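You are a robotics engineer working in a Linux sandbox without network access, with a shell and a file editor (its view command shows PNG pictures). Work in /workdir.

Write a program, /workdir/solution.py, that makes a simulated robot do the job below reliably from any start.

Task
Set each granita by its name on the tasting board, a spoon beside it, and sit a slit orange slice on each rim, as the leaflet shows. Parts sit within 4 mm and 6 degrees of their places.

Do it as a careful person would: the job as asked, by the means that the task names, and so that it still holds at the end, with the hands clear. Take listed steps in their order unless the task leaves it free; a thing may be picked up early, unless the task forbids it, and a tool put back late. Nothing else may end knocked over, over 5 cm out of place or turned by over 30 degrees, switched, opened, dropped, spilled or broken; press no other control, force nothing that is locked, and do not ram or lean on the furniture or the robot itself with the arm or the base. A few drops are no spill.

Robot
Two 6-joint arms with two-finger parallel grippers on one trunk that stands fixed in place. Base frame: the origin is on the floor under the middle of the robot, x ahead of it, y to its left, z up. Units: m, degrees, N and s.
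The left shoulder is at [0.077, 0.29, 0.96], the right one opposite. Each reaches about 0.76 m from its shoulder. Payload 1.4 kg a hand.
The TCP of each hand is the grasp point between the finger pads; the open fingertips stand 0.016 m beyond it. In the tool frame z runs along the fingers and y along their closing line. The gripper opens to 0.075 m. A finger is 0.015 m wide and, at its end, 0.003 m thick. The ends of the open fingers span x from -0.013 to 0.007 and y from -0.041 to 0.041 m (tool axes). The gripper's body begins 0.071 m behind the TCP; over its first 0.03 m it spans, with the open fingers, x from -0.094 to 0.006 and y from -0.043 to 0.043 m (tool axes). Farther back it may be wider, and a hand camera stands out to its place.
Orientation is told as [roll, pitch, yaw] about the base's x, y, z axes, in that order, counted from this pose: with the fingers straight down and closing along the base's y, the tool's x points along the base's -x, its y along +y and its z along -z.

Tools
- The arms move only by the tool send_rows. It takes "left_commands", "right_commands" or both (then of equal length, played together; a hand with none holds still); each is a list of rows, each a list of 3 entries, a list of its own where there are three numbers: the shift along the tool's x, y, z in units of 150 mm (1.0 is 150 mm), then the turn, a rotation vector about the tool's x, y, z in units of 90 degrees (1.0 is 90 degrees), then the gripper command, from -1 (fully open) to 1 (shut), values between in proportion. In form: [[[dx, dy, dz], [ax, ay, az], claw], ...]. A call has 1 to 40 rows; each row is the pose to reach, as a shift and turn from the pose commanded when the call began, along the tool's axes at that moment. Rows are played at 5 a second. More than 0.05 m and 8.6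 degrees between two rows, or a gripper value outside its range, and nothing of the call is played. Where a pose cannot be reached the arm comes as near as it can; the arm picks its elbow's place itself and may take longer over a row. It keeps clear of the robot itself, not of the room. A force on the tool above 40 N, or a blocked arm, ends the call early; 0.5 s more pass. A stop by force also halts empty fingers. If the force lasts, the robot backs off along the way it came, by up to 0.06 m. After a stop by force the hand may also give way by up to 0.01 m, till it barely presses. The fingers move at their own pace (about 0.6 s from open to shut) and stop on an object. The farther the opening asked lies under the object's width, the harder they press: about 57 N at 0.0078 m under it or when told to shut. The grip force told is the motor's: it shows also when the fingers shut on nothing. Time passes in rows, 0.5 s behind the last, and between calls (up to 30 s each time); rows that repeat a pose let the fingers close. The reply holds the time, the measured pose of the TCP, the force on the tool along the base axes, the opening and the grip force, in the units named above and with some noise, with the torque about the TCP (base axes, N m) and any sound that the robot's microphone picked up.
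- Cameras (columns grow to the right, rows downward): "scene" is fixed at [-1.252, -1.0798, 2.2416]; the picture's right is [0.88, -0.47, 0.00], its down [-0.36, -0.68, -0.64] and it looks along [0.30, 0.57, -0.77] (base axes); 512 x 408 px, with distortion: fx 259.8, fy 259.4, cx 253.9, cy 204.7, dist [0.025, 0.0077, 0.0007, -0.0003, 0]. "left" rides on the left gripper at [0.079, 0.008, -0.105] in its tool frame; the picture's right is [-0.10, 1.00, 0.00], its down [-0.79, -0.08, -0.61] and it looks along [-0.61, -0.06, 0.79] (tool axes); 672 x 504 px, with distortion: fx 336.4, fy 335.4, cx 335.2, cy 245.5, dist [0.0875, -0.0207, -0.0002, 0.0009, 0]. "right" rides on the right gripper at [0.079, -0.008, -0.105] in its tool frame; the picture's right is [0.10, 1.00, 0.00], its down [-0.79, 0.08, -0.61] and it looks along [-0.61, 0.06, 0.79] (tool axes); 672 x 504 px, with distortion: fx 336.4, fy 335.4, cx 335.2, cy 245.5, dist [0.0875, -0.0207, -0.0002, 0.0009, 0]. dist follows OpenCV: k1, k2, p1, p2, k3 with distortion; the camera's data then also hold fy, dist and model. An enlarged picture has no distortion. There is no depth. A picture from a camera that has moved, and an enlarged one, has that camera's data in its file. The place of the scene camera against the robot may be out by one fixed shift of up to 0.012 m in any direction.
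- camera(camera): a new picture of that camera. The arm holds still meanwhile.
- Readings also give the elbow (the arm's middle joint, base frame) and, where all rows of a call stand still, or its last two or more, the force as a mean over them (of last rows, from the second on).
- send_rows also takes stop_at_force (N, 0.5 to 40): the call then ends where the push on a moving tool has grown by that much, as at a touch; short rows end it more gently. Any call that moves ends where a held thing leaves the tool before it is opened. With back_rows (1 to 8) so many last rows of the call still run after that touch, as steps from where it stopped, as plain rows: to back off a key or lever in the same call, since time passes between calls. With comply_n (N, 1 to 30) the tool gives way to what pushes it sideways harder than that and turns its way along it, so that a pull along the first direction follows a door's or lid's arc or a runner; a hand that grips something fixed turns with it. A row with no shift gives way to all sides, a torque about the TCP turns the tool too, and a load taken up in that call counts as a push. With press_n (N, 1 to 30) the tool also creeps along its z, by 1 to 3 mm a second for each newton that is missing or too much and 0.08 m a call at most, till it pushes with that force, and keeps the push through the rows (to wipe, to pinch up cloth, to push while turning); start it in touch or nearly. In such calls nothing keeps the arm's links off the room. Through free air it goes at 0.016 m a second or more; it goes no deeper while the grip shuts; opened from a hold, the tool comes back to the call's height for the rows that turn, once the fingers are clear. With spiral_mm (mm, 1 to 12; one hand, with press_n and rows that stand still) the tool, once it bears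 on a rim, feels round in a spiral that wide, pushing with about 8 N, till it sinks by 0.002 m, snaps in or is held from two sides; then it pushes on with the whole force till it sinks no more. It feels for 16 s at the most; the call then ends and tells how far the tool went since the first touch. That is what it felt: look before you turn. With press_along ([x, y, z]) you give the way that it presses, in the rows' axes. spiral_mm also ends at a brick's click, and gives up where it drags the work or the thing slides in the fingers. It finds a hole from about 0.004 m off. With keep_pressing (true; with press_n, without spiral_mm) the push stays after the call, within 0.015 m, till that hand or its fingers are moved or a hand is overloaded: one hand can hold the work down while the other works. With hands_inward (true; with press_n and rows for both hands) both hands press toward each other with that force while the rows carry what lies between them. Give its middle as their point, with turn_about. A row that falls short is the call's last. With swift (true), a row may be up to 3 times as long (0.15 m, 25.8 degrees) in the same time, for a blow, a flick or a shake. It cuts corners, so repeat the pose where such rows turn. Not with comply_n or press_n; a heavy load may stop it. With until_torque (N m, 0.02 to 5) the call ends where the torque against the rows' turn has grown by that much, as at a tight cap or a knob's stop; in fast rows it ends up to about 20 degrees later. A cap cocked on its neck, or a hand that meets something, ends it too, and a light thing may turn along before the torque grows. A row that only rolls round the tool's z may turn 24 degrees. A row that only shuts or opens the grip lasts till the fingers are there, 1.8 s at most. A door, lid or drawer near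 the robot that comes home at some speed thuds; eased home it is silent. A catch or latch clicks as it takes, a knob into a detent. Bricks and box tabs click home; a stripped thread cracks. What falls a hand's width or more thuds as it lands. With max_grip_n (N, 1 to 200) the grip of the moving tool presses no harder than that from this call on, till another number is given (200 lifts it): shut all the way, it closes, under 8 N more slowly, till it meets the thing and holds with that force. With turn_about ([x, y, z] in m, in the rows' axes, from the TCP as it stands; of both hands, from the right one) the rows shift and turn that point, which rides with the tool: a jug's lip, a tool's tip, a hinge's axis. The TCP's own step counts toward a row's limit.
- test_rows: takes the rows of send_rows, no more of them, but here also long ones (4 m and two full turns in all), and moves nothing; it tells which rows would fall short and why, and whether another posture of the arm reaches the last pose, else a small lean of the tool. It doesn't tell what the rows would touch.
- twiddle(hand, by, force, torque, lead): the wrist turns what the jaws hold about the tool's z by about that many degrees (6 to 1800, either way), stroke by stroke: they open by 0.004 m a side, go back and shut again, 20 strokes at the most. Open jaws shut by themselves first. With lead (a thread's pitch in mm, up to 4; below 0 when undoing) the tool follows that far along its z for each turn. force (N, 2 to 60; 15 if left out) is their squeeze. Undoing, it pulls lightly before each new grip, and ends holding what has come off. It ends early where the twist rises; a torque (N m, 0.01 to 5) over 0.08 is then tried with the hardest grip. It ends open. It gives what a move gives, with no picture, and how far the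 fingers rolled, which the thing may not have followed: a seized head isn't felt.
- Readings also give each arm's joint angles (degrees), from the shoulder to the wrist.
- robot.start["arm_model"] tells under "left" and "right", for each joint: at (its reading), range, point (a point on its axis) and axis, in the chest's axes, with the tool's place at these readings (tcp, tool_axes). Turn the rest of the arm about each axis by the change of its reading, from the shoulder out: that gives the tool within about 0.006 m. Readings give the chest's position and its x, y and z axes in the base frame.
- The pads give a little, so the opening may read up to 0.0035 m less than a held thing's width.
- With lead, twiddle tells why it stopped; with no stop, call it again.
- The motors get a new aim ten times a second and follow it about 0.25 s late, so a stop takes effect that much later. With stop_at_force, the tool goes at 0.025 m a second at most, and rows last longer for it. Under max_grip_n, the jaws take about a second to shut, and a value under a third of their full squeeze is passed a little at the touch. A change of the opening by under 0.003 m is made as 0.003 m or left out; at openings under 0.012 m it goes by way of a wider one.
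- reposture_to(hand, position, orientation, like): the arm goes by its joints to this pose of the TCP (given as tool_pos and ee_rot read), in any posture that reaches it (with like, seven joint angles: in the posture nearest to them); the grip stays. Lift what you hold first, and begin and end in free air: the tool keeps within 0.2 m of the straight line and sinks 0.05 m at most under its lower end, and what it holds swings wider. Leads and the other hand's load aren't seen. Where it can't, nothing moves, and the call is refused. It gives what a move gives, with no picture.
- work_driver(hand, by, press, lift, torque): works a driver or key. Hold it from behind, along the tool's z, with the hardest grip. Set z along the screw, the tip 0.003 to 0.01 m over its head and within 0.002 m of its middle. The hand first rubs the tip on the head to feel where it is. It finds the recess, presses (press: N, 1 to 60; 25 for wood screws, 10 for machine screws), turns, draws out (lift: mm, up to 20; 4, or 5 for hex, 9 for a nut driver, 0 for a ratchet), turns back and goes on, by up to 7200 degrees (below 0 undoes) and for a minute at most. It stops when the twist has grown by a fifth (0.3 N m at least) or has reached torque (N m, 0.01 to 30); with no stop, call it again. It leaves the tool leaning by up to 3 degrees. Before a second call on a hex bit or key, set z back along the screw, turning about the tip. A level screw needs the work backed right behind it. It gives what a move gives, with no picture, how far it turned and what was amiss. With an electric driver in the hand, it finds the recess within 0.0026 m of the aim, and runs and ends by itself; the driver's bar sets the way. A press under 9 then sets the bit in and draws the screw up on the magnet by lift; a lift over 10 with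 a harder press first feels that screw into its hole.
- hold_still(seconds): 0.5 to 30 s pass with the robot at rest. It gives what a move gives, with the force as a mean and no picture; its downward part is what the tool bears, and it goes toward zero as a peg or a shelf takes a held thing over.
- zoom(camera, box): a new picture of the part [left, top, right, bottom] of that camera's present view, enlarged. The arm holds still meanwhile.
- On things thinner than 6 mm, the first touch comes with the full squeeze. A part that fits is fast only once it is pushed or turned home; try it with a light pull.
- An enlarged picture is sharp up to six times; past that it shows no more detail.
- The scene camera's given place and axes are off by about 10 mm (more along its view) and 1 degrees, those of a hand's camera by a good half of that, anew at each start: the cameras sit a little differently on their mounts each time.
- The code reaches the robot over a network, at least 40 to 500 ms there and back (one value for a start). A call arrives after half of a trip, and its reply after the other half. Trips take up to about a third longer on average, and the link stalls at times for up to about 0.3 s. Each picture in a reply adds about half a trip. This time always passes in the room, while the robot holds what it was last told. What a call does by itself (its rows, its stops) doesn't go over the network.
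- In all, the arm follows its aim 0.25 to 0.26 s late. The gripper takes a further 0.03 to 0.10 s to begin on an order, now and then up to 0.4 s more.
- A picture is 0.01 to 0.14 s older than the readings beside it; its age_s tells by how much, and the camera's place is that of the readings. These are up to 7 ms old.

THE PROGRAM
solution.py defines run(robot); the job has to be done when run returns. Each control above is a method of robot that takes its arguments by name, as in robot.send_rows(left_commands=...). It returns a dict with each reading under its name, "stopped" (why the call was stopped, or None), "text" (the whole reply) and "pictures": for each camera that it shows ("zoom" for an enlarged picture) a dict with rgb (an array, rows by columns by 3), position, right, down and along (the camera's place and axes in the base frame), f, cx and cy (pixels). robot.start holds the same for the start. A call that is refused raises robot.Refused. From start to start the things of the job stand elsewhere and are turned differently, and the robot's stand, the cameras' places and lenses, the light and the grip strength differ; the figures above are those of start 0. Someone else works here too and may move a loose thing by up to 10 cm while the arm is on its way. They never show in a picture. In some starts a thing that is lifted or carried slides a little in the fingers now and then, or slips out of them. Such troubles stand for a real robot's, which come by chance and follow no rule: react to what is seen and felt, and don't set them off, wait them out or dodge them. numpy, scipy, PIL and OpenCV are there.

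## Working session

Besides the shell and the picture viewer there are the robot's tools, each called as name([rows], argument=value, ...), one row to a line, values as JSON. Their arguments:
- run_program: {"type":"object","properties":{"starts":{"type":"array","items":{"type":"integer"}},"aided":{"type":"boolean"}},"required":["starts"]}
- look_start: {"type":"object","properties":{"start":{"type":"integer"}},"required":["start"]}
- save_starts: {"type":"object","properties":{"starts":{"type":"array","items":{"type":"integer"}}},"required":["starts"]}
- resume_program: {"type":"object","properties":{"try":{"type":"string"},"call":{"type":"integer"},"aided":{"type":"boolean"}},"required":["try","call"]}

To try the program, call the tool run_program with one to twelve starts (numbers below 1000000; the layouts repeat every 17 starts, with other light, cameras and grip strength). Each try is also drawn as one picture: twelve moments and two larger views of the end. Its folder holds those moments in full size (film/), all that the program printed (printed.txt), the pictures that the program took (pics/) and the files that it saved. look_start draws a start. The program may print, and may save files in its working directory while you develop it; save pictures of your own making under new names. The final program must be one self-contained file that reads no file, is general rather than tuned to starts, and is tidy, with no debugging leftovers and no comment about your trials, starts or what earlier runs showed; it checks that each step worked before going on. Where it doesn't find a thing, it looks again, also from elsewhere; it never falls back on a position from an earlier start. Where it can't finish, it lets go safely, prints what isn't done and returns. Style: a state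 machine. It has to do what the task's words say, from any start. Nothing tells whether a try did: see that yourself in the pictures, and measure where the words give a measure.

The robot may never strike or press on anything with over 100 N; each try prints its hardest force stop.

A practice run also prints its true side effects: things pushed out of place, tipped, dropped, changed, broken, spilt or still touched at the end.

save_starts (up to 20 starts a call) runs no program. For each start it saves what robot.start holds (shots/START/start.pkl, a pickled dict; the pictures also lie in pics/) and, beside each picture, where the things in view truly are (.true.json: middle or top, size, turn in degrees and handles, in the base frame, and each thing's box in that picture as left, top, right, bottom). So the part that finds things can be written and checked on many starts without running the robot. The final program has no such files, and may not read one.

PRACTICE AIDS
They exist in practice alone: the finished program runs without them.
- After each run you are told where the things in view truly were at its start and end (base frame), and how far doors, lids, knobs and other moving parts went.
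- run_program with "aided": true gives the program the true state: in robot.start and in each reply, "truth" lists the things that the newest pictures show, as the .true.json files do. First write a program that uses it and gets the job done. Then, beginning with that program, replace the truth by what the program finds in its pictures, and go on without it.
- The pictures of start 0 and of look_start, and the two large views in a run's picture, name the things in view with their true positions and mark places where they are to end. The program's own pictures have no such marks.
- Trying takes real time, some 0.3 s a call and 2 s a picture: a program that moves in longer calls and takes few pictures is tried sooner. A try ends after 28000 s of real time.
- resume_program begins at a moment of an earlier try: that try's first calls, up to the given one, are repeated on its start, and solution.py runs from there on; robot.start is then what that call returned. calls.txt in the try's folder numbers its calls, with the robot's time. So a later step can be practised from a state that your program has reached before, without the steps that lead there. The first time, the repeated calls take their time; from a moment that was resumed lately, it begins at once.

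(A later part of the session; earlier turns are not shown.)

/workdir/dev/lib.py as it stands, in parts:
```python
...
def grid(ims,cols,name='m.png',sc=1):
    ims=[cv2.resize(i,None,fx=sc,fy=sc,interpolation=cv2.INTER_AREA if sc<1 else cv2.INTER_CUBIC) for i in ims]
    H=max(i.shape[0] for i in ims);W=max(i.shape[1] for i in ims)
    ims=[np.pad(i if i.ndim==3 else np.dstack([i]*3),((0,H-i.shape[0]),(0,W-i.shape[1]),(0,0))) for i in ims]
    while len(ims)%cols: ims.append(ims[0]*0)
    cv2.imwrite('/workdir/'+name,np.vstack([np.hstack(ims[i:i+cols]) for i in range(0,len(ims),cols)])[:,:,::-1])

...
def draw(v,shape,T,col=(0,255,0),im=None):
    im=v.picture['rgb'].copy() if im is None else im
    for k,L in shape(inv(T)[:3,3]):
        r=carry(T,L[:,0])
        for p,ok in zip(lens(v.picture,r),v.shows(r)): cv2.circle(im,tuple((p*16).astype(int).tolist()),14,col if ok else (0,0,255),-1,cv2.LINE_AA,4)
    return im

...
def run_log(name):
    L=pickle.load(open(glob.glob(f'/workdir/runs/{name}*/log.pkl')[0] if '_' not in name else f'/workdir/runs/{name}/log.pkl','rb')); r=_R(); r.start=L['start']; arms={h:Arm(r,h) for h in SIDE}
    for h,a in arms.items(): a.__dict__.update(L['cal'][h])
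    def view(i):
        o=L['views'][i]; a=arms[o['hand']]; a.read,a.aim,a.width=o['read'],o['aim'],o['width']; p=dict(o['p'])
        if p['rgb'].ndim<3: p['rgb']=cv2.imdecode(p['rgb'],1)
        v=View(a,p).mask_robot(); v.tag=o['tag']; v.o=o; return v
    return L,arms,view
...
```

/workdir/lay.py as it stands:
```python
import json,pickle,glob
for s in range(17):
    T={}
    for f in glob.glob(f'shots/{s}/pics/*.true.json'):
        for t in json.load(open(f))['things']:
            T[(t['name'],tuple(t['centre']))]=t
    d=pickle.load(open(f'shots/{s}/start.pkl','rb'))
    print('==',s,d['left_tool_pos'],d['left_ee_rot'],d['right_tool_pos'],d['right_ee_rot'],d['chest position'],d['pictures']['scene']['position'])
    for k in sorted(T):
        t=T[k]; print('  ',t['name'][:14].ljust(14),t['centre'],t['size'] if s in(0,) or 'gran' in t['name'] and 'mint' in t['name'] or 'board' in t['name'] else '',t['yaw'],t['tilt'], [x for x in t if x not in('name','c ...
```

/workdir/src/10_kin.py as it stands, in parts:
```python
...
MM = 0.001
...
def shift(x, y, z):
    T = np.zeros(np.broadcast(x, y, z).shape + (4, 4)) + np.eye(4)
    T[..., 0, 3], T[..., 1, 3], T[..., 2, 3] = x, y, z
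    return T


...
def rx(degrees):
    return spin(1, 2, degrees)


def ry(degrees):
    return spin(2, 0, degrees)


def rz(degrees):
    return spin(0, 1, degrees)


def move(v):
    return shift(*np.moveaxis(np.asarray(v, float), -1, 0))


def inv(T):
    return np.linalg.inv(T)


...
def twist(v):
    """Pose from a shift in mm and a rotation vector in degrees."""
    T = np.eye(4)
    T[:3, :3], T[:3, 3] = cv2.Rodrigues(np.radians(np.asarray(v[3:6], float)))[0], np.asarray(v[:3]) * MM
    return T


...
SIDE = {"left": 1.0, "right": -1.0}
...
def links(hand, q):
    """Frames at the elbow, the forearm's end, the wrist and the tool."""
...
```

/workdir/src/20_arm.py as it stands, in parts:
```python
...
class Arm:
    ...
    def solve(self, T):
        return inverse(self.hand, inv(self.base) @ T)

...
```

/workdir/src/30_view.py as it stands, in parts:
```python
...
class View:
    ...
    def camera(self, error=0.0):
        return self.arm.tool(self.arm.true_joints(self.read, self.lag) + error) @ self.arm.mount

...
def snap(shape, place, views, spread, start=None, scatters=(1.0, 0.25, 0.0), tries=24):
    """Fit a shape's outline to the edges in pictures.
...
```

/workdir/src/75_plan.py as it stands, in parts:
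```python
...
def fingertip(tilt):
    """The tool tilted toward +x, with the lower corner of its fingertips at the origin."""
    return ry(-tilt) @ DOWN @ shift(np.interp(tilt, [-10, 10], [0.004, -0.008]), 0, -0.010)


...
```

```bash
cd /workdir && cat dev/log.py dev/exp.py dev/e6.py dev/e7.py dev/lib.py dev/feas.py dev/fake.py; cat sv.py build.sh dev/ed.py
```

```text
import pickle
np.set_printoptions(precision=2,suppress=True,linewidth=170)
LOG=dict(views=[],moves=[],truth={})
CAL='offset gain droop wind_up base mount'.split()
_vi=View.__init__
def _vinit(s,arm,p):
    _vi(s,arm,p); s.n=len(LOG['views']); LOG['views'].append(dict(hand=arm.hand,p=dict(p,rgb=cv2.imencode('.png',p['rgb'])[1].ravel()),read=arm.read.copy(),aim=arm.aim.copy(),width=arm.width,tag=LOG.get('tag'),truth=dict(LOG['truth']),call=LOG.get('calls')))
View.__init__=_vinit
_fo=Arm.follow
def _follow(s,path,learn=0.,urge=0.):
    b=s.joints(); r=_fo(s,path,learn,urge); LOG['moves'].append(dict(tag=LOG.get('tag'),hand=s.hand,before=b,goal=np.array(path[-1]),n=len(path),after=s.joints(),aim=s.aim.copy(),read=s.read.copy(),sag=s.sag.copy(),friction=s.friction.copy(),way=s.way.copy(),weight=s.weight,learn=learn,call=LOG.get('calls'))); return r
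Arm.follow=_follow
class Spy:
    def __init__(s,r): s.r=r; s.start=r.start; s.Refused=r.Refused; s.note(r.start); LOG['calls']=0
    def note(s,r):
        LOG['last']=r
        for t in r.get('truth') or []:
            for k in [k for k,o in LOG['truth'].items() if o['name']==t['name'] and ('granita' in t['name'] or np.linalg.norm(np.subtract(o['centre'],t['centre']))<.015)]: del LOG['truth'][k]
            LOG['truth'][(t['name'],*t['centre'])]=t
        return r
    def __getattr__(s,n):
        def f(**k): LOG['calls']+=1; return s.note(getattr(s.r,n)(**k))
        return f
def truth(n): return [t for t in LOG['truth'].values() if n in t['name']]
def tag(t): LOG['tag']=t; print(f"[{LOG['calls']}] {t}")
def dump(c,robot):
    pickle.dump(dict(views=LOG['views'],moves=LOG['moves'],start=robot.start,board=c.board,cal={a.hand:{k:getattr(a,k) for k in CAL} for a in c.arms},extra=LOG.get('extra')),open('log.pkl','wb'))
def run(robot):
    robot=Spy(robot); c=Cell(robot)
    try: work(c,robot)
    finally: dump(c,robot)
def run(robot):
    robot=Spy(robot); c=Cell(robot)
    try: work(c,robot)
    finally: dump(c,robot)
def work(c,robot):
    tag('cal'); c.get_bearings(); B=c.board
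    print([round(float(v.fit.match),2) for v in c.views if hasattr(v,'fit')])
    at=lambda t,z,dy=0:move(t['centre'][:2]+[z])@rz(t['yaw']+dy)
    W=B@inv(at(truth('tasting board')[0],.768)); print('W',gap(inv(W)@B,B))
    sp=[Thing('spoon',W@at(t,t['centre'][2]-.004,180)) for t in truth('tasting spoon')]
    gl=[Thing('glass',W@at(truth(n)[0],.75)) for n in ['passion','raspberry','mint','coffee']]
    rail=W@at(truth('garnish rail')[0],.75)
    sl=[Thing('slice',rail@shift(x,0,.031)@rz(90)@rx(90)) for x in (-.054,-.018,.018,.054)]
    c.things=sp+gl+sl+[Thing('rail',rail),Thing('rest',W@at(truth('spoon rest')[0],.75))]
    SH=dict(spoon=spoon_edges,glass=lambda e:[('line',circle(37,89.5,64))],slice=slice_outline)
    pts=lambda t,T:carry(T,np.vstack([l[:,0] for k,l in SH[t.kind](UP)]+[circle(36,0)[:,0]]*(t.kind=='glass')))
    def tr(n,near):
        T=sorted([t for t in LOG['last'].get('truth') or [] if n in t['name']],key=lambda t:np.linalg.norm(t['centre']-near[:3,3]))[:1]
        for t in T: print('   truth',carry(inv(B)@W,t['centre'])/MM,t['yaw']-truth('tasting board')[0]['yaw'],t['tilt'])
    def do(cands,goal,name,force,weight):
        leg,t=min([(best_leg(c.arms,t.kind,t.pose,goal,c.obstacles([t])),t) for t in cands],key=lambda x:x[0].cost); a=leg.arm; k=t.kind
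        tag(k+' look'); print(a.hand,leg.cost); vs=[]
        for e,hd in ((60,35),(50,-30)):
            _,q=viewpoint(a,pts(t,t.pose).mean(0),c.obstacles([t]),.24,e,hd+bearing(t.pose[:3,3]-shoulder(a.hand))); c.travel(a,q); vs.append(c.look(a,pts(t,t.pose),25))
        P,f=locate(SH[k],t.pose,vs,dict(spoon=[4,4,1,1,1,3],glass=[4,4,1,.1,.1,.01],slice=[3,1.5,3,5,5,.01])[k]); print(f.x,f.match); t.pose=P
        leg=best_leg([a],k,t.pose,goal,c.obstacles([t])); S=inv(t.pose)@leg.start; up=shift(0,0,HOVER[k]); G=leg.start@leg.grip
        a.jaws(GRIPS[k].opening); tag(k+' hover'); c.travel(a,a.solve(up@G)); print(gap(a.tool(),up@G),a.settle(up@G,(.8,.8,2)))
        P,f=locate(SH[k],t.pose,[c.look(a,pts(t,t.pose))],[1.5,1.5,1.5,.3,.3,.3]); print(gap(t.pose,P),f.match,f.seen); c.look(a)
        if f.match>.5 and f.seen>.3: G=P@S@leg.grip
        a.settle(up@G,(.8,.8,2)); tag(k+' down'); a.glide(shift(0,0,.004)@G); print(gap(a.tool(),G)); print(a.settle(G,(1,1,1)),gap(a.tool(),G)); c.look(a,pts(t,t.pose))
        tag(k+' grip'); a.grip(force); print(a.width,LOG['last'][a.hand+'_finger_force'],gap(a.tool(),G)); c.look(a,pts(t,t.pose)); tr(name,t.pose)
        H=inv(a.tool())@G@inv(leg.grip); c.things.remove(t); a.weight,a.load_at=weight,H@shift(0,0,.05)
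        tag(k+' lift'); a.glide(up@G); print(a.width,gap(a.tool(),up@G),a.solve(up@G)-a.joints(),jacobian(a.hand,a.joints(),a.load_at)[2]*MM*57.3); print(a.settle(up@G,(2,2,2)),a.sag)
        c.look(a,pts(t,a.tool()@H),25); print(carry(inv(B),(a.tool()@H)[:3,3])/MM); tr(name,a.tool()@H)
        E=leg.end@inv(H); tag(k+' carry'); c.travel(a,a.solve(up@E),load=pts(t,H),level=k=='glass'); print(a.width,gap(a.tool(),up@E),a.settle(up@leg.end,(.8,.8,2),point=H))
        v=c.look(a); f=snap(board_edges,lambda x,v:inv(v.camera(x))@B,[v],JITTER*5); print('board',f.x,f.match,gap(a.tool(),a.tool(a.joints()+f.x)))
        c.look(a,pts(t,a.tool()@H),25); tr(name,a.tool()@H)
        tag(k+' set'); a.glide(shift(0,0,.007)@E); print(a.settle(shift(0,0,.007)@leg.end,(.8,.8,2),point=H)); c.look(a,pts(t,a.tool()@H),25); a.glide(E,learn=0); print(gap(a.tool(),E)); c.look(a,pts(t,a.tool()@H),25); tr(name,a.tool()@H)
        a.weight=0; tag(k+' release'); a.jaws(GRIPS[k].opening,3); print(gap(a.tool(),E)); a.glide(up@E); t.pose=leg.end; c.things.append(t)
        c.look(a,pts(t,t.pose),25); print(carry(inv(B),goal[:3,3])/MM); tr(name,goal); a.glide(shift(0,0,.015)@up@E); c.travel(a,viewpoint(a,goal[:3,3],c.obstacles([t]),.3)[1]); a.jaws(OPEN); c.look(a,pts(t,t.pose),25); tr(name,goal)
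    do(sp,B@slot_pose(2),'spoon',25,0)
    do(gl[2:3],B@recess_pose(2),'mint',30,1.)
    do(sl,B@recess_pose(2)@ON_RIM,'slit',4,0)
def work(c,robot):
    tag=lambda t:LOG.__setitem__('tag',t)
    tag('cal'); c.get_bearings(); B=c.board
    print(sorted(round(float(v.fit.match),2) for v in c.views if hasattr(v,'fit'))[:3])
    tag('stock')
    for a in c.arms[::-1]:
        a.jaws(.014)
        for x,y in ((390,60),(390,-150),(200,-200),(0,-190),(-150,-170),(100,-20)):
            _,q=viewpoint(a,carry(B,[-SIDE[a.hand]*x*MM,y*MM,0]),c.obstacles(),.34,68)
            if q is not None: c.travel(a,q); c.look(a)
    at=lambda t,z,dy=0:move(t['centre'][:2]+[z])@rz(t['yaw']+dy)
    W=B@inv(at(truth('tasting board')[0],.768))
    sp=[Thing('spoon',W@at(t,t['centre'][2]-.004,180)) for t in truth('tasting spoon')]
    gl=[Thing('glass',W@at(truth(n)[0],.75)) for n in ['passion','raspberry','mint','coffee']]
    rail=W@at(truth('garnish rail')[-1],.75)
    sl=[Thing('slice',rail@shift(x,0,.031)@rz(90)@rx(90)) for x in (-.054,-.018,.018,.054)]
    c.things=sp+gl+sl+[Thing('rail',rail),Thing('rest',W@at(truth('spoon rest')[-1],.75))]
    SH=dict(spoon=spoon_edges,glass=lambda e:[('line',circle(37,89.5,64))],slice=slice_outline)
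    pts=lambda t,T:carry(T,np.vstack([l[:,0] for k,l in SH[t.kind](UP)]+[circle(30,0)[:,0],circle(10,107)[:,0]]*(t.kind=='glass')))
    for a in c.arms:
      for n,t in enumerate(sp+gl+sl):
        if min(c.arms,key=lambda b:np.linalg.norm(t.pose[:3,3]-shoulder(b.hand))) is not a: continue
        tag(f'{t.kind} {n}'); b=bearing(t.pose[:3,3]-shoulder(a.hand)); near=lambda h:b+(h-b+90)%180-90
        for e,hd in dict(spoon=((65,b+30),(45,b-30)),glass=((55,b+20),(30,b-20)),slice=((65,near(bearing(t.pose[:3,0]))),(42,near(bearing(t.pose[:3,2])))))[t.kind]:
            _,q=viewpoint(a,pts(t,t.pose).mean(0),c.obstacles([t]),.23,e,hd)
            if q is None: print('noview',n); continue
            try: c.travel(a,q); c.look(a,pts(t,t.pose),25)
            except Setback as e: print(n,e); assert a.aim_known
        if t.kind=='glass':
            cs,tu=grip_costs(a,'glass',t.pose,c.obstacles([t])); k=np.argmin(cs+GRIPS['glass'].costs); tag(f'hover {n}')
            if np.isfinite(cs[k]): c.travel(a,a.solve(shift(0,0,.035)@t.pose@tu[k]@GRIPS['glass'].poses[k])); c.look(a,pts(t,t.pose),20)
import os;os.environ["OPENBLAS_NUM_THREADS"]="1"
import glob,pickle,json,sys,time
for _f in sorted(glob.glob('/workdir/src/*.py')): exec(compile(open(_f).read(),_f,'exec'))
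np.set_printoptions(precision=2,suppress=True,linewidth=170)
STARTS=[1,2,3,5,6,7,9,10,11,12,14,15]
def data(st): return pickle.load(open(f'/workdir/runs/008_start{st}/log.pkl','rb'))
def grid(ims,cols,name='m.png',sc=1):
    ims=[cv2.resize(i,None,fx=sc,fy=sc,interpolation=cv2.INTER_AREA if sc<1 else cv2.INTER_CUBIC) for i in ims]
    H=max(i.shape[0] for i in ims);W=max(i.shape[1] for i in ims)
    ims=[np.pad(i if i.ndim==3 else np.dstack([i]*3),((0,H-i.shape[0]),(0,W-i.shape[1]),(0,0))) for i in ims]
    while len(ims)%cols: ims.append(ims[0]*0)
    cv2.imwrite('/workdir/'+name,np.vstack([np.hstack(ims[i:i+cols]) for i in range(0,len(ims),cols)])[:,:,::-1])

class _R: pass
def load(st):
    out,truth,log,start=data(st); r=_R(); r.start=start; arms={h:Arm(r,h) for h in SIDE}; V=[]
    for o in out:
        a=arms[o['hand']]; a.read,a.aim,a.width=o['read'],o['aim'],o['width']; v=View(a,o['p']); v.tag=o['tag']; v.hand=a.hand; V.append(v)
    return arms,V,lambda n:[t for t in truth if n in t['name']]
def draw(v,shape,T,col=(0,255,0),im=None):
    im=v.picture['rgb'].copy() if im is None else im
    for k,L in shape(inv(T)[:3,3]):
        r=carry(T,L[:,0])
        for p,ok in zip(lens(v.picture,r),v.shows(r)): cv2.circle(im,tuple((p*16).astype(int).tolist()),14,col if ok else (0,0,255),-1,cv2.LINE_AA,4)
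    return im

def loadc(st):
    arms,V,get=load(st); cal,B=pickle.load(open(f'/workdir/dev/c{st}.pkl','rb'))
    for h,a in arms.items(): a.__dict__.update(cal[h])
    for v in V: v.mask_robot()
    t=get('board')[0]; W=B@inv(move(t['centre'][:2]+[.768])@rz(t['yaw']))
    return arms,V,get,B,W
def run_log(name):
    L=pickle.load(open(glob.glob(f'/workdir/runs/{name}*/log.pkl')[0] if '_' not in name else f'/workdir/runs/{name}/log.pkl','rb')); r=_R(); r.start=L['start']; arms={h:Arm(r,h) for h in SIDE}
    for h,a in arms.items(): a.__dict__.update(L['cal'][h])
    def view(i):
        o=L['views'][i]; a=arms[o['hand']]; a.read,a.aim,a.width=o['read'],o['aim'],o['width']; p=dict(o['p'])
        if p['rgb'].ndim<3: p['rgb']=cv2.imdecode(p['rgb'],1)
        v=View(a,p).mask_robot(); v.tag=o['tag']; v.o=o; return v
    return L,arms,view
def show(view,idx,cols=3,sc=.66):
    ims=[]
    for i in idx:
        v=view(i); im=np.ascontiguousarray(v.picture['rgb'][::-1,::-1]); cv2.putText(im,f'{i} {v.tag}',(5,22),0,.8,(0,255,255),2); ims.append(im)
    grid(ims,cols,sc=sc)
if os.path.exists('/workdir/m.png'): os.remove('/workdir/m.png')
def tw(L,v):
    tb=[t for t in v.o['truth'].values() if 'tasting board' in t['name']][0]
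    return L['board']@inv(move(tb['centre'][:2]+[.768])@rz(tb['yaw']))
exec(open('dev/lib.py').read())
NAMES=['passion','raspberry','mint','coffee']
def layout(st):
    r=_R();r.start=pickle.load(open(f'shots/{st}/start.pkl','rb'));arms=[Arm(r,h) for h in SIDE]
    T=data(st)[1] if st in STARTS else list({(t['name'],tuple(t['centre'])):t for f in glob.glob(f'shots/{st}/pics/*.true.json') for t in json.load(open(f))['things']}.values())
    get=lambda n:[t for t in T if n in t['name']]
    at=lambda t,z,dy=0:move(t['centre'][:2]+[z])@rz(t['yaw']+dy)
    B=at(get('board')[0],.768)
    fixed=[('board',B),('leaflet',B@shift(0,.095,-.018)@rx(-10))]+[('rail',at(t,.75)) for t in get('rail')]+[('rest',at(t,.75)) for t in get('spoon rest')]
    return arms,B,fixed,[at(t,t['centre'][2]-.004,180) for t in get('tasting spoon')],[at(get(n)[0],.75) if get(n) else None for n in NAMES],[fixed[2][1]@shift(x,0,.031)@rz(90)@rx(90) for x in (-.054,-.018,.018,.054)]
def desc(l,kind):
    if not np.isfinite(l.cost): return '  --- '
    T=l.end@l.grip; s='%s%.1f'%(l.arm.hand[0],l.cost)
    if kind=='slice': s+='(L%.0f c%.0f)'%(np.degrees(np.arcsin(abs(T[2,1]))),clearance(l.arm,l.arm.solve(T)[None],.037,things)[0])
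    else: s+='(t%.0f)'%np.degrees(np.arccos(-T[2,2]))
    return s+'e%.0f'%l.arm.solve(shift(0,0,HOVER[kind])@np.array([l.start,l.end])@l.grip)[:,2].min()
if __name__=='__main__':
  for st in range(17):
    arms,B,fixed,sp,gl,sl=layout(st);o=[]
    G=[('glass',g) for g in gl if g is not None];S=[('slice',s) for s in sl]
    if 's' in sys.argv[1]:
      for k,s in enumerate(sp): o.append(desc(best_leg(arms,'spoon',s,B@slot_pose(k),fixed+G+S),'spoon'))
    if 'g' in sys.argv[1]:
      for k,g in enumerate(gl):
        if g is not None: o.append(desc(best_leg(arms,'glass',g,B@recess_pose(k),fixed+S+[t for t in G if t[1] is not g and k in(0,3)]),'glass'))
    if 'o' in sys.argv[1]:
      for k in range(4):
        things=fixed+[('glass',B@recess_pose(j)) for j in range(4)]+[t for t in S if t[1] is not sl[k]]
        o.append(desc(best_leg(arms,'slice',sl[k],B@recess_pose(k)@ON_RIM,things),'slice'))
    print(st,*o)
# kinematic stand-in for the robot: catches slips in the code before a real run
import pickle,numpy as np
class Fake:
    class Refused(Exception): pass
    def __init__(s,M,st=0):
        import json,glob
        s.M=M; s.start=pickle.load(open(f'/workdir/shots/{st}/start.pkl','rb'))
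        s.start['truth']=[t for f in glob.glob(f'/workdir/shots/{st}/pics/*.true.json') for t in json.load(open(f))['things']]
        s.q={h:M['Arm'](s,h).read for h in M['SIDE']}; s.m={h:M['Arm'](s,h).mount for h in M['SIDE']}; s.n=0;s.w={h:.075 for h in s.q}
    def rep(s):
        M=s.M;r={'stopped':None,'text':''};s.n+=1
        for h,q in s.q.items():
            T=M['forward'](h,q);g=M['SIDE'][h]
            r[h+'_joint angles']=[-g*q[0],q[1],0,q[2],q[3],90+g*q[4],g*q[5]];r[h+'_tool_pos']=T[:3,3];r[h+'_ee_rot']=M['Rotation'].from_matrix(T[:3,:3]@M['DOWN']).as_euler('xyz',degrees=True);r[h+'_gripper_width']=s.w[h];r[h+'_finger_force']=0
        return r
    def reposture_to(s,hand,position,orientation,like):
        M=s.M;s.q[hand]=M['inverse'](hand,M['pose'](M['Rotation'].from_euler('xyz',orientation,degrees=True).as_matrix()@M['DOWN'],position));s.c=getattr(s,'c',{});s.c[hand]=s.q[hand].copy();return s.rep()
    def send_rows(s,left_commands=None,right_commands=None,**k):
        M=s.M;h='left' if left_commands else 'right';rows=left_commands or right_commands;T=M['forward'](h,s.c[h]);last=np.zeros(6)
        assert len(rows)<=40
        for r in rows:
            v=np.r_[np.array(r[0])*150,np.array(r[1])*90];assert np.linalg.norm((v-last)[:3])<50 and np.linalg.norm((v-last)[3:])<8.6,v-last;last=v
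            s.c[h]=M['inverse'](h,T@M['twist'](v));s.q[h]=np.clip(s.q[h],s.c[h]-M['FRICTION'],s.c[h]+M['FRICTION']);s.w[h]=(1-r[2])*.0375
        return s.rep()
    def camera(s,camera,box=None):
        C=s.M['forward'](camera,s.q[camera])@s.m[camera];p=dict(s.start['pictures'][camera],position=C[:3,3],right=C[:3,0],down=C[:3,1],along=C[:3,2])
        return {'pictures':{'zoom' if box else camera:p}}
    zoom=camera
exec(open('/workdir/dev/lib.py').read())
L,arms,view=run_log(sys.argv[1])
if len(sys.argv)==2: print([(i,o['tag']) for i,o in enumerate(L['views']) if o['tag']!='cal'])
else: show(view,list(map(int,sys.argv[4:])),int(sys.argv[2]),float(sys.argv[3]))
#!/bin/sh
# ./build.sh [extra dev files]
cd /workdir && cat src/*.py "$@" > solution.py && python3 -c "import runpy; assert runpy.run_path('solution.py')['run']" && echo built
def sub(f,a,b):
    s=open(f).read(); assert s.count(a)==1,(f,a,s.count(a)); open(f,'w').write(s.replace(a,b))
def between(f,a,b,new):
    s=open(f).read(); i=s.index(a); j=s.index(b,i) if b else len(s); open(f,'w').write(s[:i]+new+s[j:])
```

```bash
cd /workdir && ls runs && for r in runs/01[0-3]*; do echo $r; ls $r | head -20 | tr '\n' ' '; echo; done; cat runs/011*/printed.txt | head -150; python3 lay.py >/dev/null 2>&1; cat lay2.py
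```

```text
002_start1
003_start0
004_start0
005_start0
005_start14
005_start7
006_start0
007_start0
008_start1
008_start10
008_start11
008_start12
008_start14
008_start15
008_start2
008_start3
008_start5
008_start6
008_start7
008_start9
009_start14
010_start14
011_start0
012_start18
012_start20
012_start21
012_start25
012_start28
012_start29
012_start30
012_start33
013_start18
runs/010_start14
calls.txt film film.png log.pkl pics printed.txt solution.py 
runs/011_start0
calls.txt film film.png log.pkl pics printed.txt solution.py 
runs/012_start18
film film.png pics printed.txt solution.py 
runs/012_start20
film film.png pics printed.txt solution.py 
runs/012_start21
film film.png pics printed.txt solution.py 
runs/012_start25
film film.png pics printed.txt solution.py 
runs/012_start28
film film.png pics printed.txt solution.py 
runs/012_start29
film film.png pics printed.txt solution.py 
runs/012_start30
film film.png pics printed.txt solution.py 
runs/012_start33
film film.png pics printed.txt solution.py 
runs/013_start18
calls.txt film film.png log.pkl pics printed.txt solution.py 
[0] cal
[0.87, 0.88, 0.91, 0.92, 0.87, 0.88, 0.9, 0.89, 0.88, 0.9, 0.88, 0.9, 0.89, 0.89, 0.89, 0.9]
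W [-3.74  2.19  0.    0.    0.    0.36]
[54] spoon look
right 1.8903432032207592
[-1.55  1.4   1.16  0.34 -1.05 -0.46 -0.04 -0.01 -0.06  0.02] 0.8381007157020206
[60] spoon hover
[ 3.1   0.05  2.69  0.11 -0.63 -0.13] 0.9530958997232275
[-1.19  0.28  0.15  0.03  0.01 -0.01] 0.8504824536415792 0.9519230769230769
[69] spoon down
[ 0.71  0.36 -2.09  0.18  0.01 -0.14]
0.8688918858490435 [ 0.8   0.24  0.87  0.16 -0.07  0.05]
[74] spoon grip
0.004 24.8 [0.15 0.18 0.49 0.14 0.13 0.01]
   truth [ 105. -173.    0.] 264.0 2
[77] spoon lift
0.004 [ 0.54  0.8  -0.1   0.14 -0.02  0.07] [ 0.03  0.11 -0.12 -0.03  0.13 -0.04] [ 0.   -0.39 -0.28 -0.1  -0.02 -0.  ]
0.4005020149552424 [-0.01 -0.4  -0.26 -0.28  0.1  -0.  ]
[ 104.1  -176.16   17.68]
   truth [ 105. -174.   20.] 264.0 2
[79] spoon carry
0.004 [-0.69 -1.59 -2.12 -0.25  0.41 -0.36] 0.9552396240779942
board [ 0.06  0.03 -0.13  0.04  0.02  0.03] 0.8312932675474318 [ 0.34  0.71  0.37  0.01 -0.06  0.09]
   truth [88.  1. 20.] -89.0 1
[84] spoon set
0.9366048402970062
[ 0.11  0.81 -1.93 -0.01  0.06  0.17]
   truth [90.  1.  1.] -90.0 1
[88] spoon release
[-0.53  1.02 -1.95 -0.02  0.2   0.15]
[90.  0. -4.]
   truth [90.  1.  0.] -90.0 2
   truth [90.  1.  0.] -90.0 2
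[95] glass look
right 0.4349111588229354
[ 3.04  0.11 -2.38  0.02 -0.02 -0.    0.16  0.16 -0.02  0.04] 0.7738322909495465
[102] glass hover
[-0.11  1.38 -0.7  -0.03  0.16  0.12] 0.6286198163185652
[-1.49  0.51 -0.37 -0.09 -0.43  0.  ] 0.6689885997566685 1.0
[111] glass down
[ 0.36 -0.44 -4.96 -0.06 -0.02 -0.14]
0.6735678003598755 [ 0.67  0.1  -0.24  0.09  0.12  0.06]
[114] glass grip
0.0034 29.9 [-0.12 -0.18 -0.59  0.26  0.35  0.02]
   truth [342.  87.  36.] -60.0 0
[117] glass lift
0.0036 [ 4.83 -0.99  8.25 -0.78 -1.42  0.17] [ 0.09 -0.23 -0.56 -0.68 -0.25  0.43] [ 0.   -0.65 -0.41 -0.16 -0.01  0.03]
0.7662123838412249 [ 0.05 -0.76  0.27 -0.79  0.08  0.19]
[344.57  81.09   4.17]
   truth [339.  85.  59.] -60.0 2
[120] glass carry
0.0036 [  8.58 -10.12  10.19   0.03  -1.55  -1.24] 0.8770261533143087
board [0.11 0.09 0.05 0.06 0.09 0.04] 0.7880270748774847 [-0.91  1.15 -1.49 -0.05  0.21  0.2 ]
   truth [31. 19. 74.] -66.0 3
[126] glass set
0.38617402093320524
[-1.   -1.39 -2.49 -0.28  0.61 -0.2 ]
   truth [30. 21. 53.] -66.0 2
[136] glass release
[-1.89 -1.81 -3.61 -0.03  1.02 -0.13]
[34. 18. -4.]
   truth [31. 19. 52.] -65.0 7
   truth [31. 19. 52.] -65.0 7
[143] slice look
right 1.1742900883937193
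[ 0.29  0.23 -2.53  4.07 -1.02 -0.    0.02  0.06 -0.09 -0.02] 0.5638082021368623
[149] slice hover
[ 1.24  0.01  3.47  0.23 -0.31  0.36] 0.9448964353579448
[-0.36 -0.07 -1.38  0.01 -0.    0.  ] 0.39421312968508954 0.9583333333333334
[158] slice down
[ 2.64 -2.13 -0.36  0.27 -0.63 -0.49]
0.7078732049820013 [-0.71 -0.26 -0.23 -0.15  0.32  0.45]
[162] slice grip
0.026 6.7 [-0.82 -0.43 -0.34 -0.19  0.34  0.37]
   truth [-142. -170.   14.] -39.0 89
[165] slice lift
0.0256 [ 4.42  1.37  4.75  0.42 -0.79 -0.37] [-0.11 -0.05 -0.64 -0.17 -0.33  0.12] [ 0.   -0.46 -0.28 -0.18 -0.02  0.05]
0.9436339610882083 [-0.03 -0.25 -0.19 -0.02  0.22  0.09]
[-145.48 -168.17   42.84]
   truth [-141. -169.   44.] -25.0 89
[168] slice carry
0.0256 [-2.11 -3.94  1.65 -0.31 -0.47 -1.49] 0.7681131729083378
board [-0.04 -0.03 -0.06 -0.05  0.06  0.25] 0.7143362914903969 [ 0.53 -0.26  0.89 -0.1  -0.01  0.1 ]
   truth [ -2.  14. 111.] -90.0 85
[172] slice set
0.7914735849462972
[-0.64 -0.43 -3.86 -0.01  0.67  0.42]
   truth [-2. 15. 88.] 264.0 86
[178] slice release
[-1.2  -0.3  -3.78 -0.13  0.75  0.39]
[-3. 18. 83.]
   truth [ 1.  9. 93.] 125.0 118
   truth [ 1.  7. 92.] 118.0 128
import json,pickle,glob,cv2,numpy as np
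tiles=[]
for s in range(17):
    T={}
    for f in glob.glob(f'shots/{s}/pics/*.true.json'):
        for t in json.load(open(f))['things']:
            T[(t['name'],tuple(t['centre']))]=t
    d=pickle.load(open(f'shots/{s}/start.pkl','rb'))
    im=np.full((300,400,3),255,np.uint8); S=260
    P=lambda x,y:(int(200-y*S),int(270-x*S))
    for sy in(.3,-.3):
        cv2.circle(im,P(.06,sy),4,(0,0,0),-1); cv2.circle(im,P(.06,sy),int(.6*S),(220,220,220),1)
    for t in T.values():
        c=t['centre'];a=np.radians(t['yaw']);L,W=t['size'][:2]
        n=t['name']
        col={'coffee':(20,60,110),'mint g':(0,180,0),'passio':(0,200,230),'raspbe':(60,0,220),'slit o':(0,120,255)}.get(n[:6],(90,90,90))
        if 'granita' in n: cv2.circle(im,P(*c[:2]),int(.038*S),col,-1);continue
        if 'slit' in n: L,W=.003,.032
        u=np.array([np.cos(a),np.sin(a)]);v=np.array([-u[1],u[0]])
        pts=np.array([P(*(np.array(c[:2])+i*u*L/2+j*v*W/2)) for i,j in((1,1),(1,-1),(-1,-1),(-1,1))])
        if 'spoon'==n[-5:] and abs(c[2]-.768)>.002: col=(255,0,0); print(s,t)
        if 'slit' in n and abs(c[2]-.781)>.002: print(s,t)
        if 'leaflet' in n and s<3: print(s,t)
        cv2.polylines(im,[pts],True,col,1)
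    for h in('left','right'): cv2.drawMarker(im,P(*d[h+'_tool_pos'][:2]),(255,0,255),0,8)
    cv2.putText(im,str(s),(5,20),0,.7,(0,0,0),2); cv2.rectangle(im,(0,0),(399,299),(0,0,0))
    tiles.append(im)
tiles+= [tiles[0]*0+255]*3
cv2.imwrite('lay.png',np.vstack([np.hstack(tiles[i*4:i*4+4]) for i in range(5)]))
```

View /workdir/start0/pics/000_scene.png

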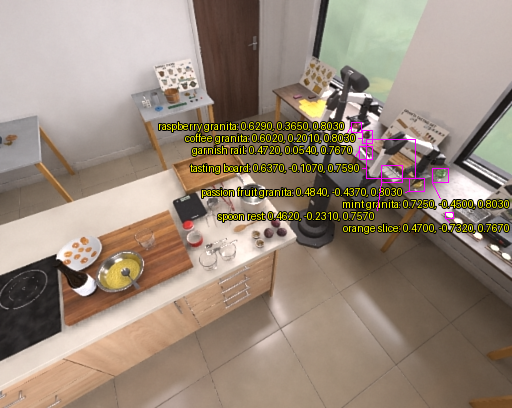

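View /workdir/lay.png

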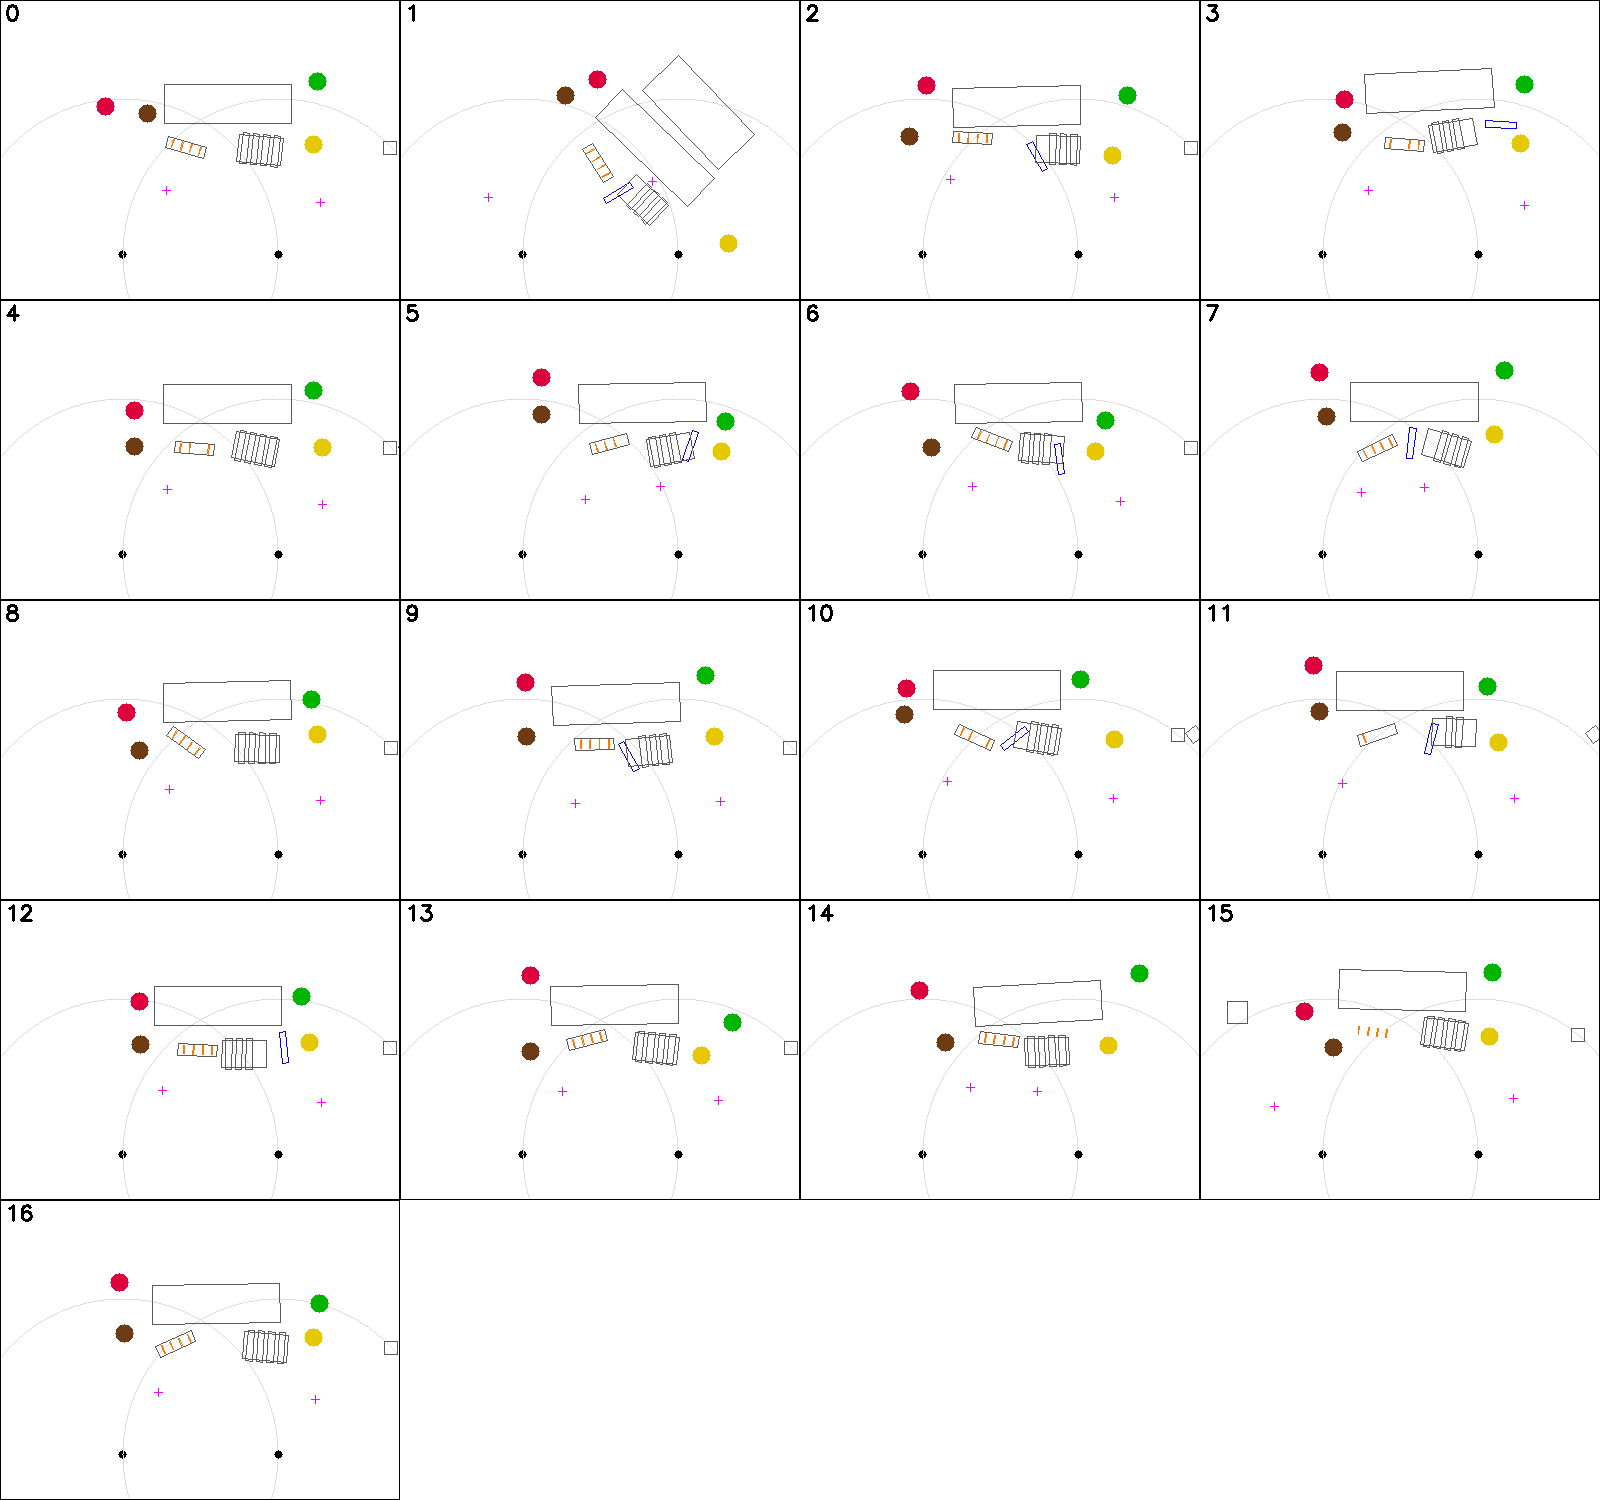

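```bash
cd /workdir && python3 sv.py 011_start0 && python3 sv.py 011_start0 4 0.6 36 37 38 40 41 42 43 44 48 49 50 52 53 54 56 58
```

```text
[(24, 'spoon look'), (25, 'spoon look'), (26, 'spoon hover'), (27, 'spoon hover'), (28, 'spoon down'), (29, 'spoon grip'), (30, 'spoon lift'), (31, 'spoon carry'), (32, 'spoon carry'), (33, 'spoon set'), (34, 'spoon set'), (35, 'spoon release'), (36, 'spoon release'), (37, 'glass look'), (38, 'glass look'), (39, 'glass hover'), (40, 'glass hover'), (41, 'glass down'), (42, 'glass grip'), (43, 'glass lift'), (44, 'glass carry'), (45, 'glass carry'), (46, 'glass set'), (47, 'glass set'), (48, 'glass release'), (49, 'glass release'), (50, 'slice look'), (51, 'slice look'), (52, 'slice hover'), (53, 'slice hover'), (54, 'slice down'), (55, 'slice grip'), (56, 'slice lift'), (57, 'slice carry'), (58, 'slice carry'), (59, 'slice set'), (60, 'slice set'), (61, 'slice release'), (62, 'slice release')]
```

View /workdir/m.png

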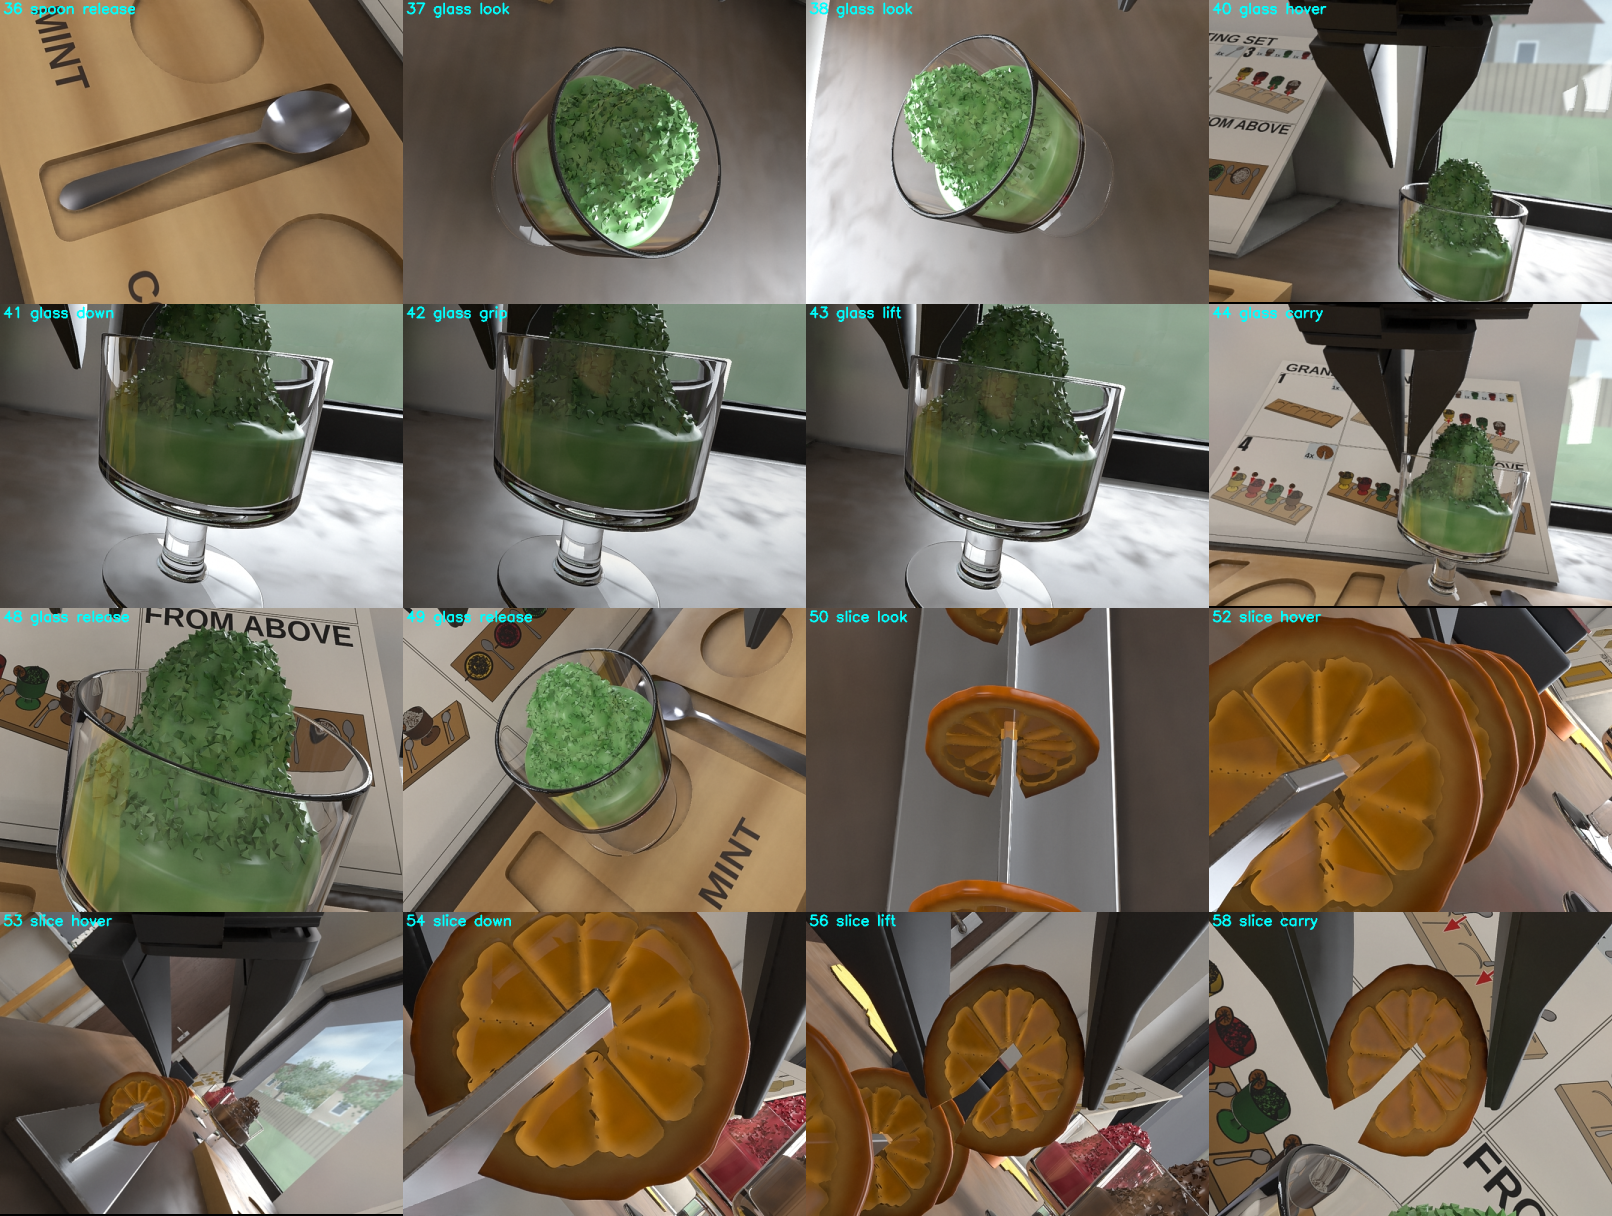

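```bash
cd /workdir && cat > t.py <<'E'
exec(open('dev/lib.py').read())
def grav(hand,q):
    def U(q):
        e,end,w,T=[l[...,2,3] for l in links(hand,q)]
        return 9.81*(1.2*e+0.9*end+0.7*w+0.3*T)
    return (U(q+0.01*np.eye(6))-U(q))/np.radians(0.01)
for r in ['010_start14','011_start0','013_start18']:
    L,arms,view=run_log(r)
    for h in SIDE:
        M=[m for m in L['moves'] if m['hand']==h]
        print(r,h,len(M),list(M[0].keys()) if h=='x' else '')
        if 'way' not in M[0]:
            for m in M: m['way']=np.sign(m['goal']-m['before']); m['weight']=1.*(m['tag'] in('glass lift','glass carry','glass set'))
        for j in range(6):
            X=[];y=[]
            for m in M:
                if abs(m['after'][j]-m['before'][j])<.05 or m['weight']: continue
                d=m['aim'][j]-m['read'][j]; w=np.sign(d); t=grav(h,m['read'])[j]
                X.append([w,w*abs(t),t,1,w*(m['n']<=2)]); y.append(d)
            X=np.array(X);y=np.array(y)
            th=np.linalg.solve(X.T@X+.01*np.eye(5),X.T@y); res=y-X@th
            print('  J',j+1,len(y),th,'res %.2f med %.2f'%(res.std(),np.median(abs(res))),'tau',X[:,2].min().round(1),X[:,2].max().round(1))
E
python3 t.py
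```

```text
Traceback (most recent call last):
  File "/workdir/t.py", line 8, in <module>
    L,arms,view=run_log(r)
                ~~~~~~~^^^
  File "<string>", line 34, in run_log
TypeError: list indices must be integers or slices, not str
```

```bash
cd /workdir && sed -i "s/\['010_start14',/[/" t.py && python3 t.py
```

```text
011_start0 left 13 
  J 1 13 [ 0.45  0.    0.   -0.04  0.  ] res 0.11 med 0.10 tau 0.0 0.0
  J 2 13 [ 0.31  0.15 -0.01 -0.33  0.  ] res 0.20 med 0.11 tau -11.6 -1.8
  J 3 13 [-1.3   0.47 -0.34 -1.68  0.  ] res 0.28 med 0.16 tau -5.3 -4.6
  J 4 12 [0.77 1.01 0.81 0.31 0.  ] res 0.20 med 0.14 tau -0.6 -0.2
  J 5 13 [1.05 0.63 0.28 0.1  0.  ] res 0.11 med 0.09 tau -0.3 0.3
  J 6 13 [ 0.62  1.44  0.6  -0.04  0.  ] res 0.18 med 0.07 tau -0.0 0.0
011_start0 right 83 
  J 1 46 [ 0.42  0.    0.   -0.02 -0.22] res 0.10 med 0.07 tau 0.0 0.0
  J 2 58 [ 0.73  0.11  0.07  0.29 -0.2 ] res 0.30 med 0.15 tau -12.8 -1.8
  J 3 55 [ 0.16  0.19 -0.14 -0.69 -0.29] res 0.36 med 0.19 tau -5.6 -2.7
  J 4 66 [ 0.95  0.35  0.   -0.13  0.02] res 0.34 med 0.22 tau -1.1 -0.0
  J 5 63 [ 1.01 -0.01  0.47  0.03  0.05] res 0.25 med 0.15 tau -0.3 0.3
  J 6 47 [ 0.71 -0.89  0.73  0.   -0.07] res 0.18 med 0.14 tau -0.1 0.1
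013_start18 left 27 
  J 1 27 [ 0.38  0.    0.   -0.05  0.  ] res 0.08 med 0.05 tau 0.0 0.0
  J 2 27 [ 0.16  0.15  0.   -0.29  0.  ] res 0.33 med 0.15 tau -12.3 -1.7
  J 3 27 [-1.67  0.5   0.54  2.59  0.  ] res 0.31 med 0.21 tau -5.5 -4.6
  J 4 27 [ 1.22  0.46  0.06 -0.03  0.  ] res 0.24 med 0.14 tau -0.8 0.0
  J 5 26 [ 1.21 -0.02  0.11  0.01  0.  ] res 0.10 med 0.08 tau -0.3 0.3
  J 6 27 [ 0.83  0.7   0.92 -0.    0.  ] res 0.18 med 0.08 tau -0.0 0.1
013_start18 right 30 
  J 1 30 [ 1.97  0.    0.   -1.65  0.  ] res 8.13 med 0.19 tau 0.0 0.0
  J 2 30 [ 4.85 -0.53  0.62  3.91  0.  ] res 2.81 med 0.38 tau -9.4 -0.2
  J 3 30 [ 0.26  0.21 -0.07 -0.6   0.  ] res 0.29 med 0.13 tau -5.0 -4.0
  J 4 30 [ 2.05 -3.1  -0.66 -0.44  0.  ] res 2.34 med 0.55 tau -0.5 0.3
  J 5 30 [  4.41 -19.45   5.17   1.75   0.  ] res 9.36 med 1.62 tau -0.2 0.3
  J 6 30 [ 3.96  5.12 78.75  3.35  0.  ] res 19.22 med 5.59 tau -0.0 0.0
```

```bash
cd /workdir && cat > t.py <<'E'
exec(open('dev/lib.py').read())
L,arms,view=run_log('011_start0')
a=arms['right']; ims=[]
for i in (55,56,58,59):
    v=view(i); tool=v.camera()@inv(a.mount); best=None
    for lean in (40,50,60):
      for hd in (90,-90):
       for tilt in (35,45,55):
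        H=inv(rx(-90) @ ry(-lean) @ rz(hd) @ shift(0, 0, -0.0055) @ fingertip(tilt))
        def place(x,view):
            G=H@twist(x); S=np.diag([1+x[7],.82+x[6],1+x[7],1])
            return inv(a.mount)@move(G[:3,3])@S@move(-G[:3,3])@G
        f=snap(slice_edges,place,[v],[2,2,1,2,2,6,.05,.03])
        if best is None or f.match>best[0].match: best=(f,lean,hd,tilt,place(f.x,v),H@twist(f.x))
    print(i,v.width,best[0].x,best[0].match,best[0].seen,best[1:4],best[5][:3,3]/MM)
    ims.append(draw(v,slice_edges,best[4])[::-1,::-1])
grid(ims,2)
E
python3 t.py
```

```text
55 0.026 [-0.93  1.67 -0.13 -0.07 -0.3  -4.32 -0.01 -0.01] 0.30197434339696066 0.8309859154929577 (50, 90, 55) [ 1.96 -0.68  5.93]
56 0.0256 [-1.37  0.48  0.22  0.1  -0.2  -6.58 -0.    0.02] 0.7878839869844168 0.8591549295774648 (40, 90, 55) [2.6  0.74 5.95]
58 0.0256 [-1.34  0.5   0.22  0.05 -0.33 -6.73 -0.    0.02] 0.8395602867115 0.8591549295774648 (40, 90, 55) [2.6  0.7  5.95]
59 0.0256 [-1.33  0.52  0.21  0.13 -0.25 -6.68 -0.    0.02] 0.7064672798256328 0.8591549295774648 (40, 90, 55) [2.59 0.69 5.96]
```

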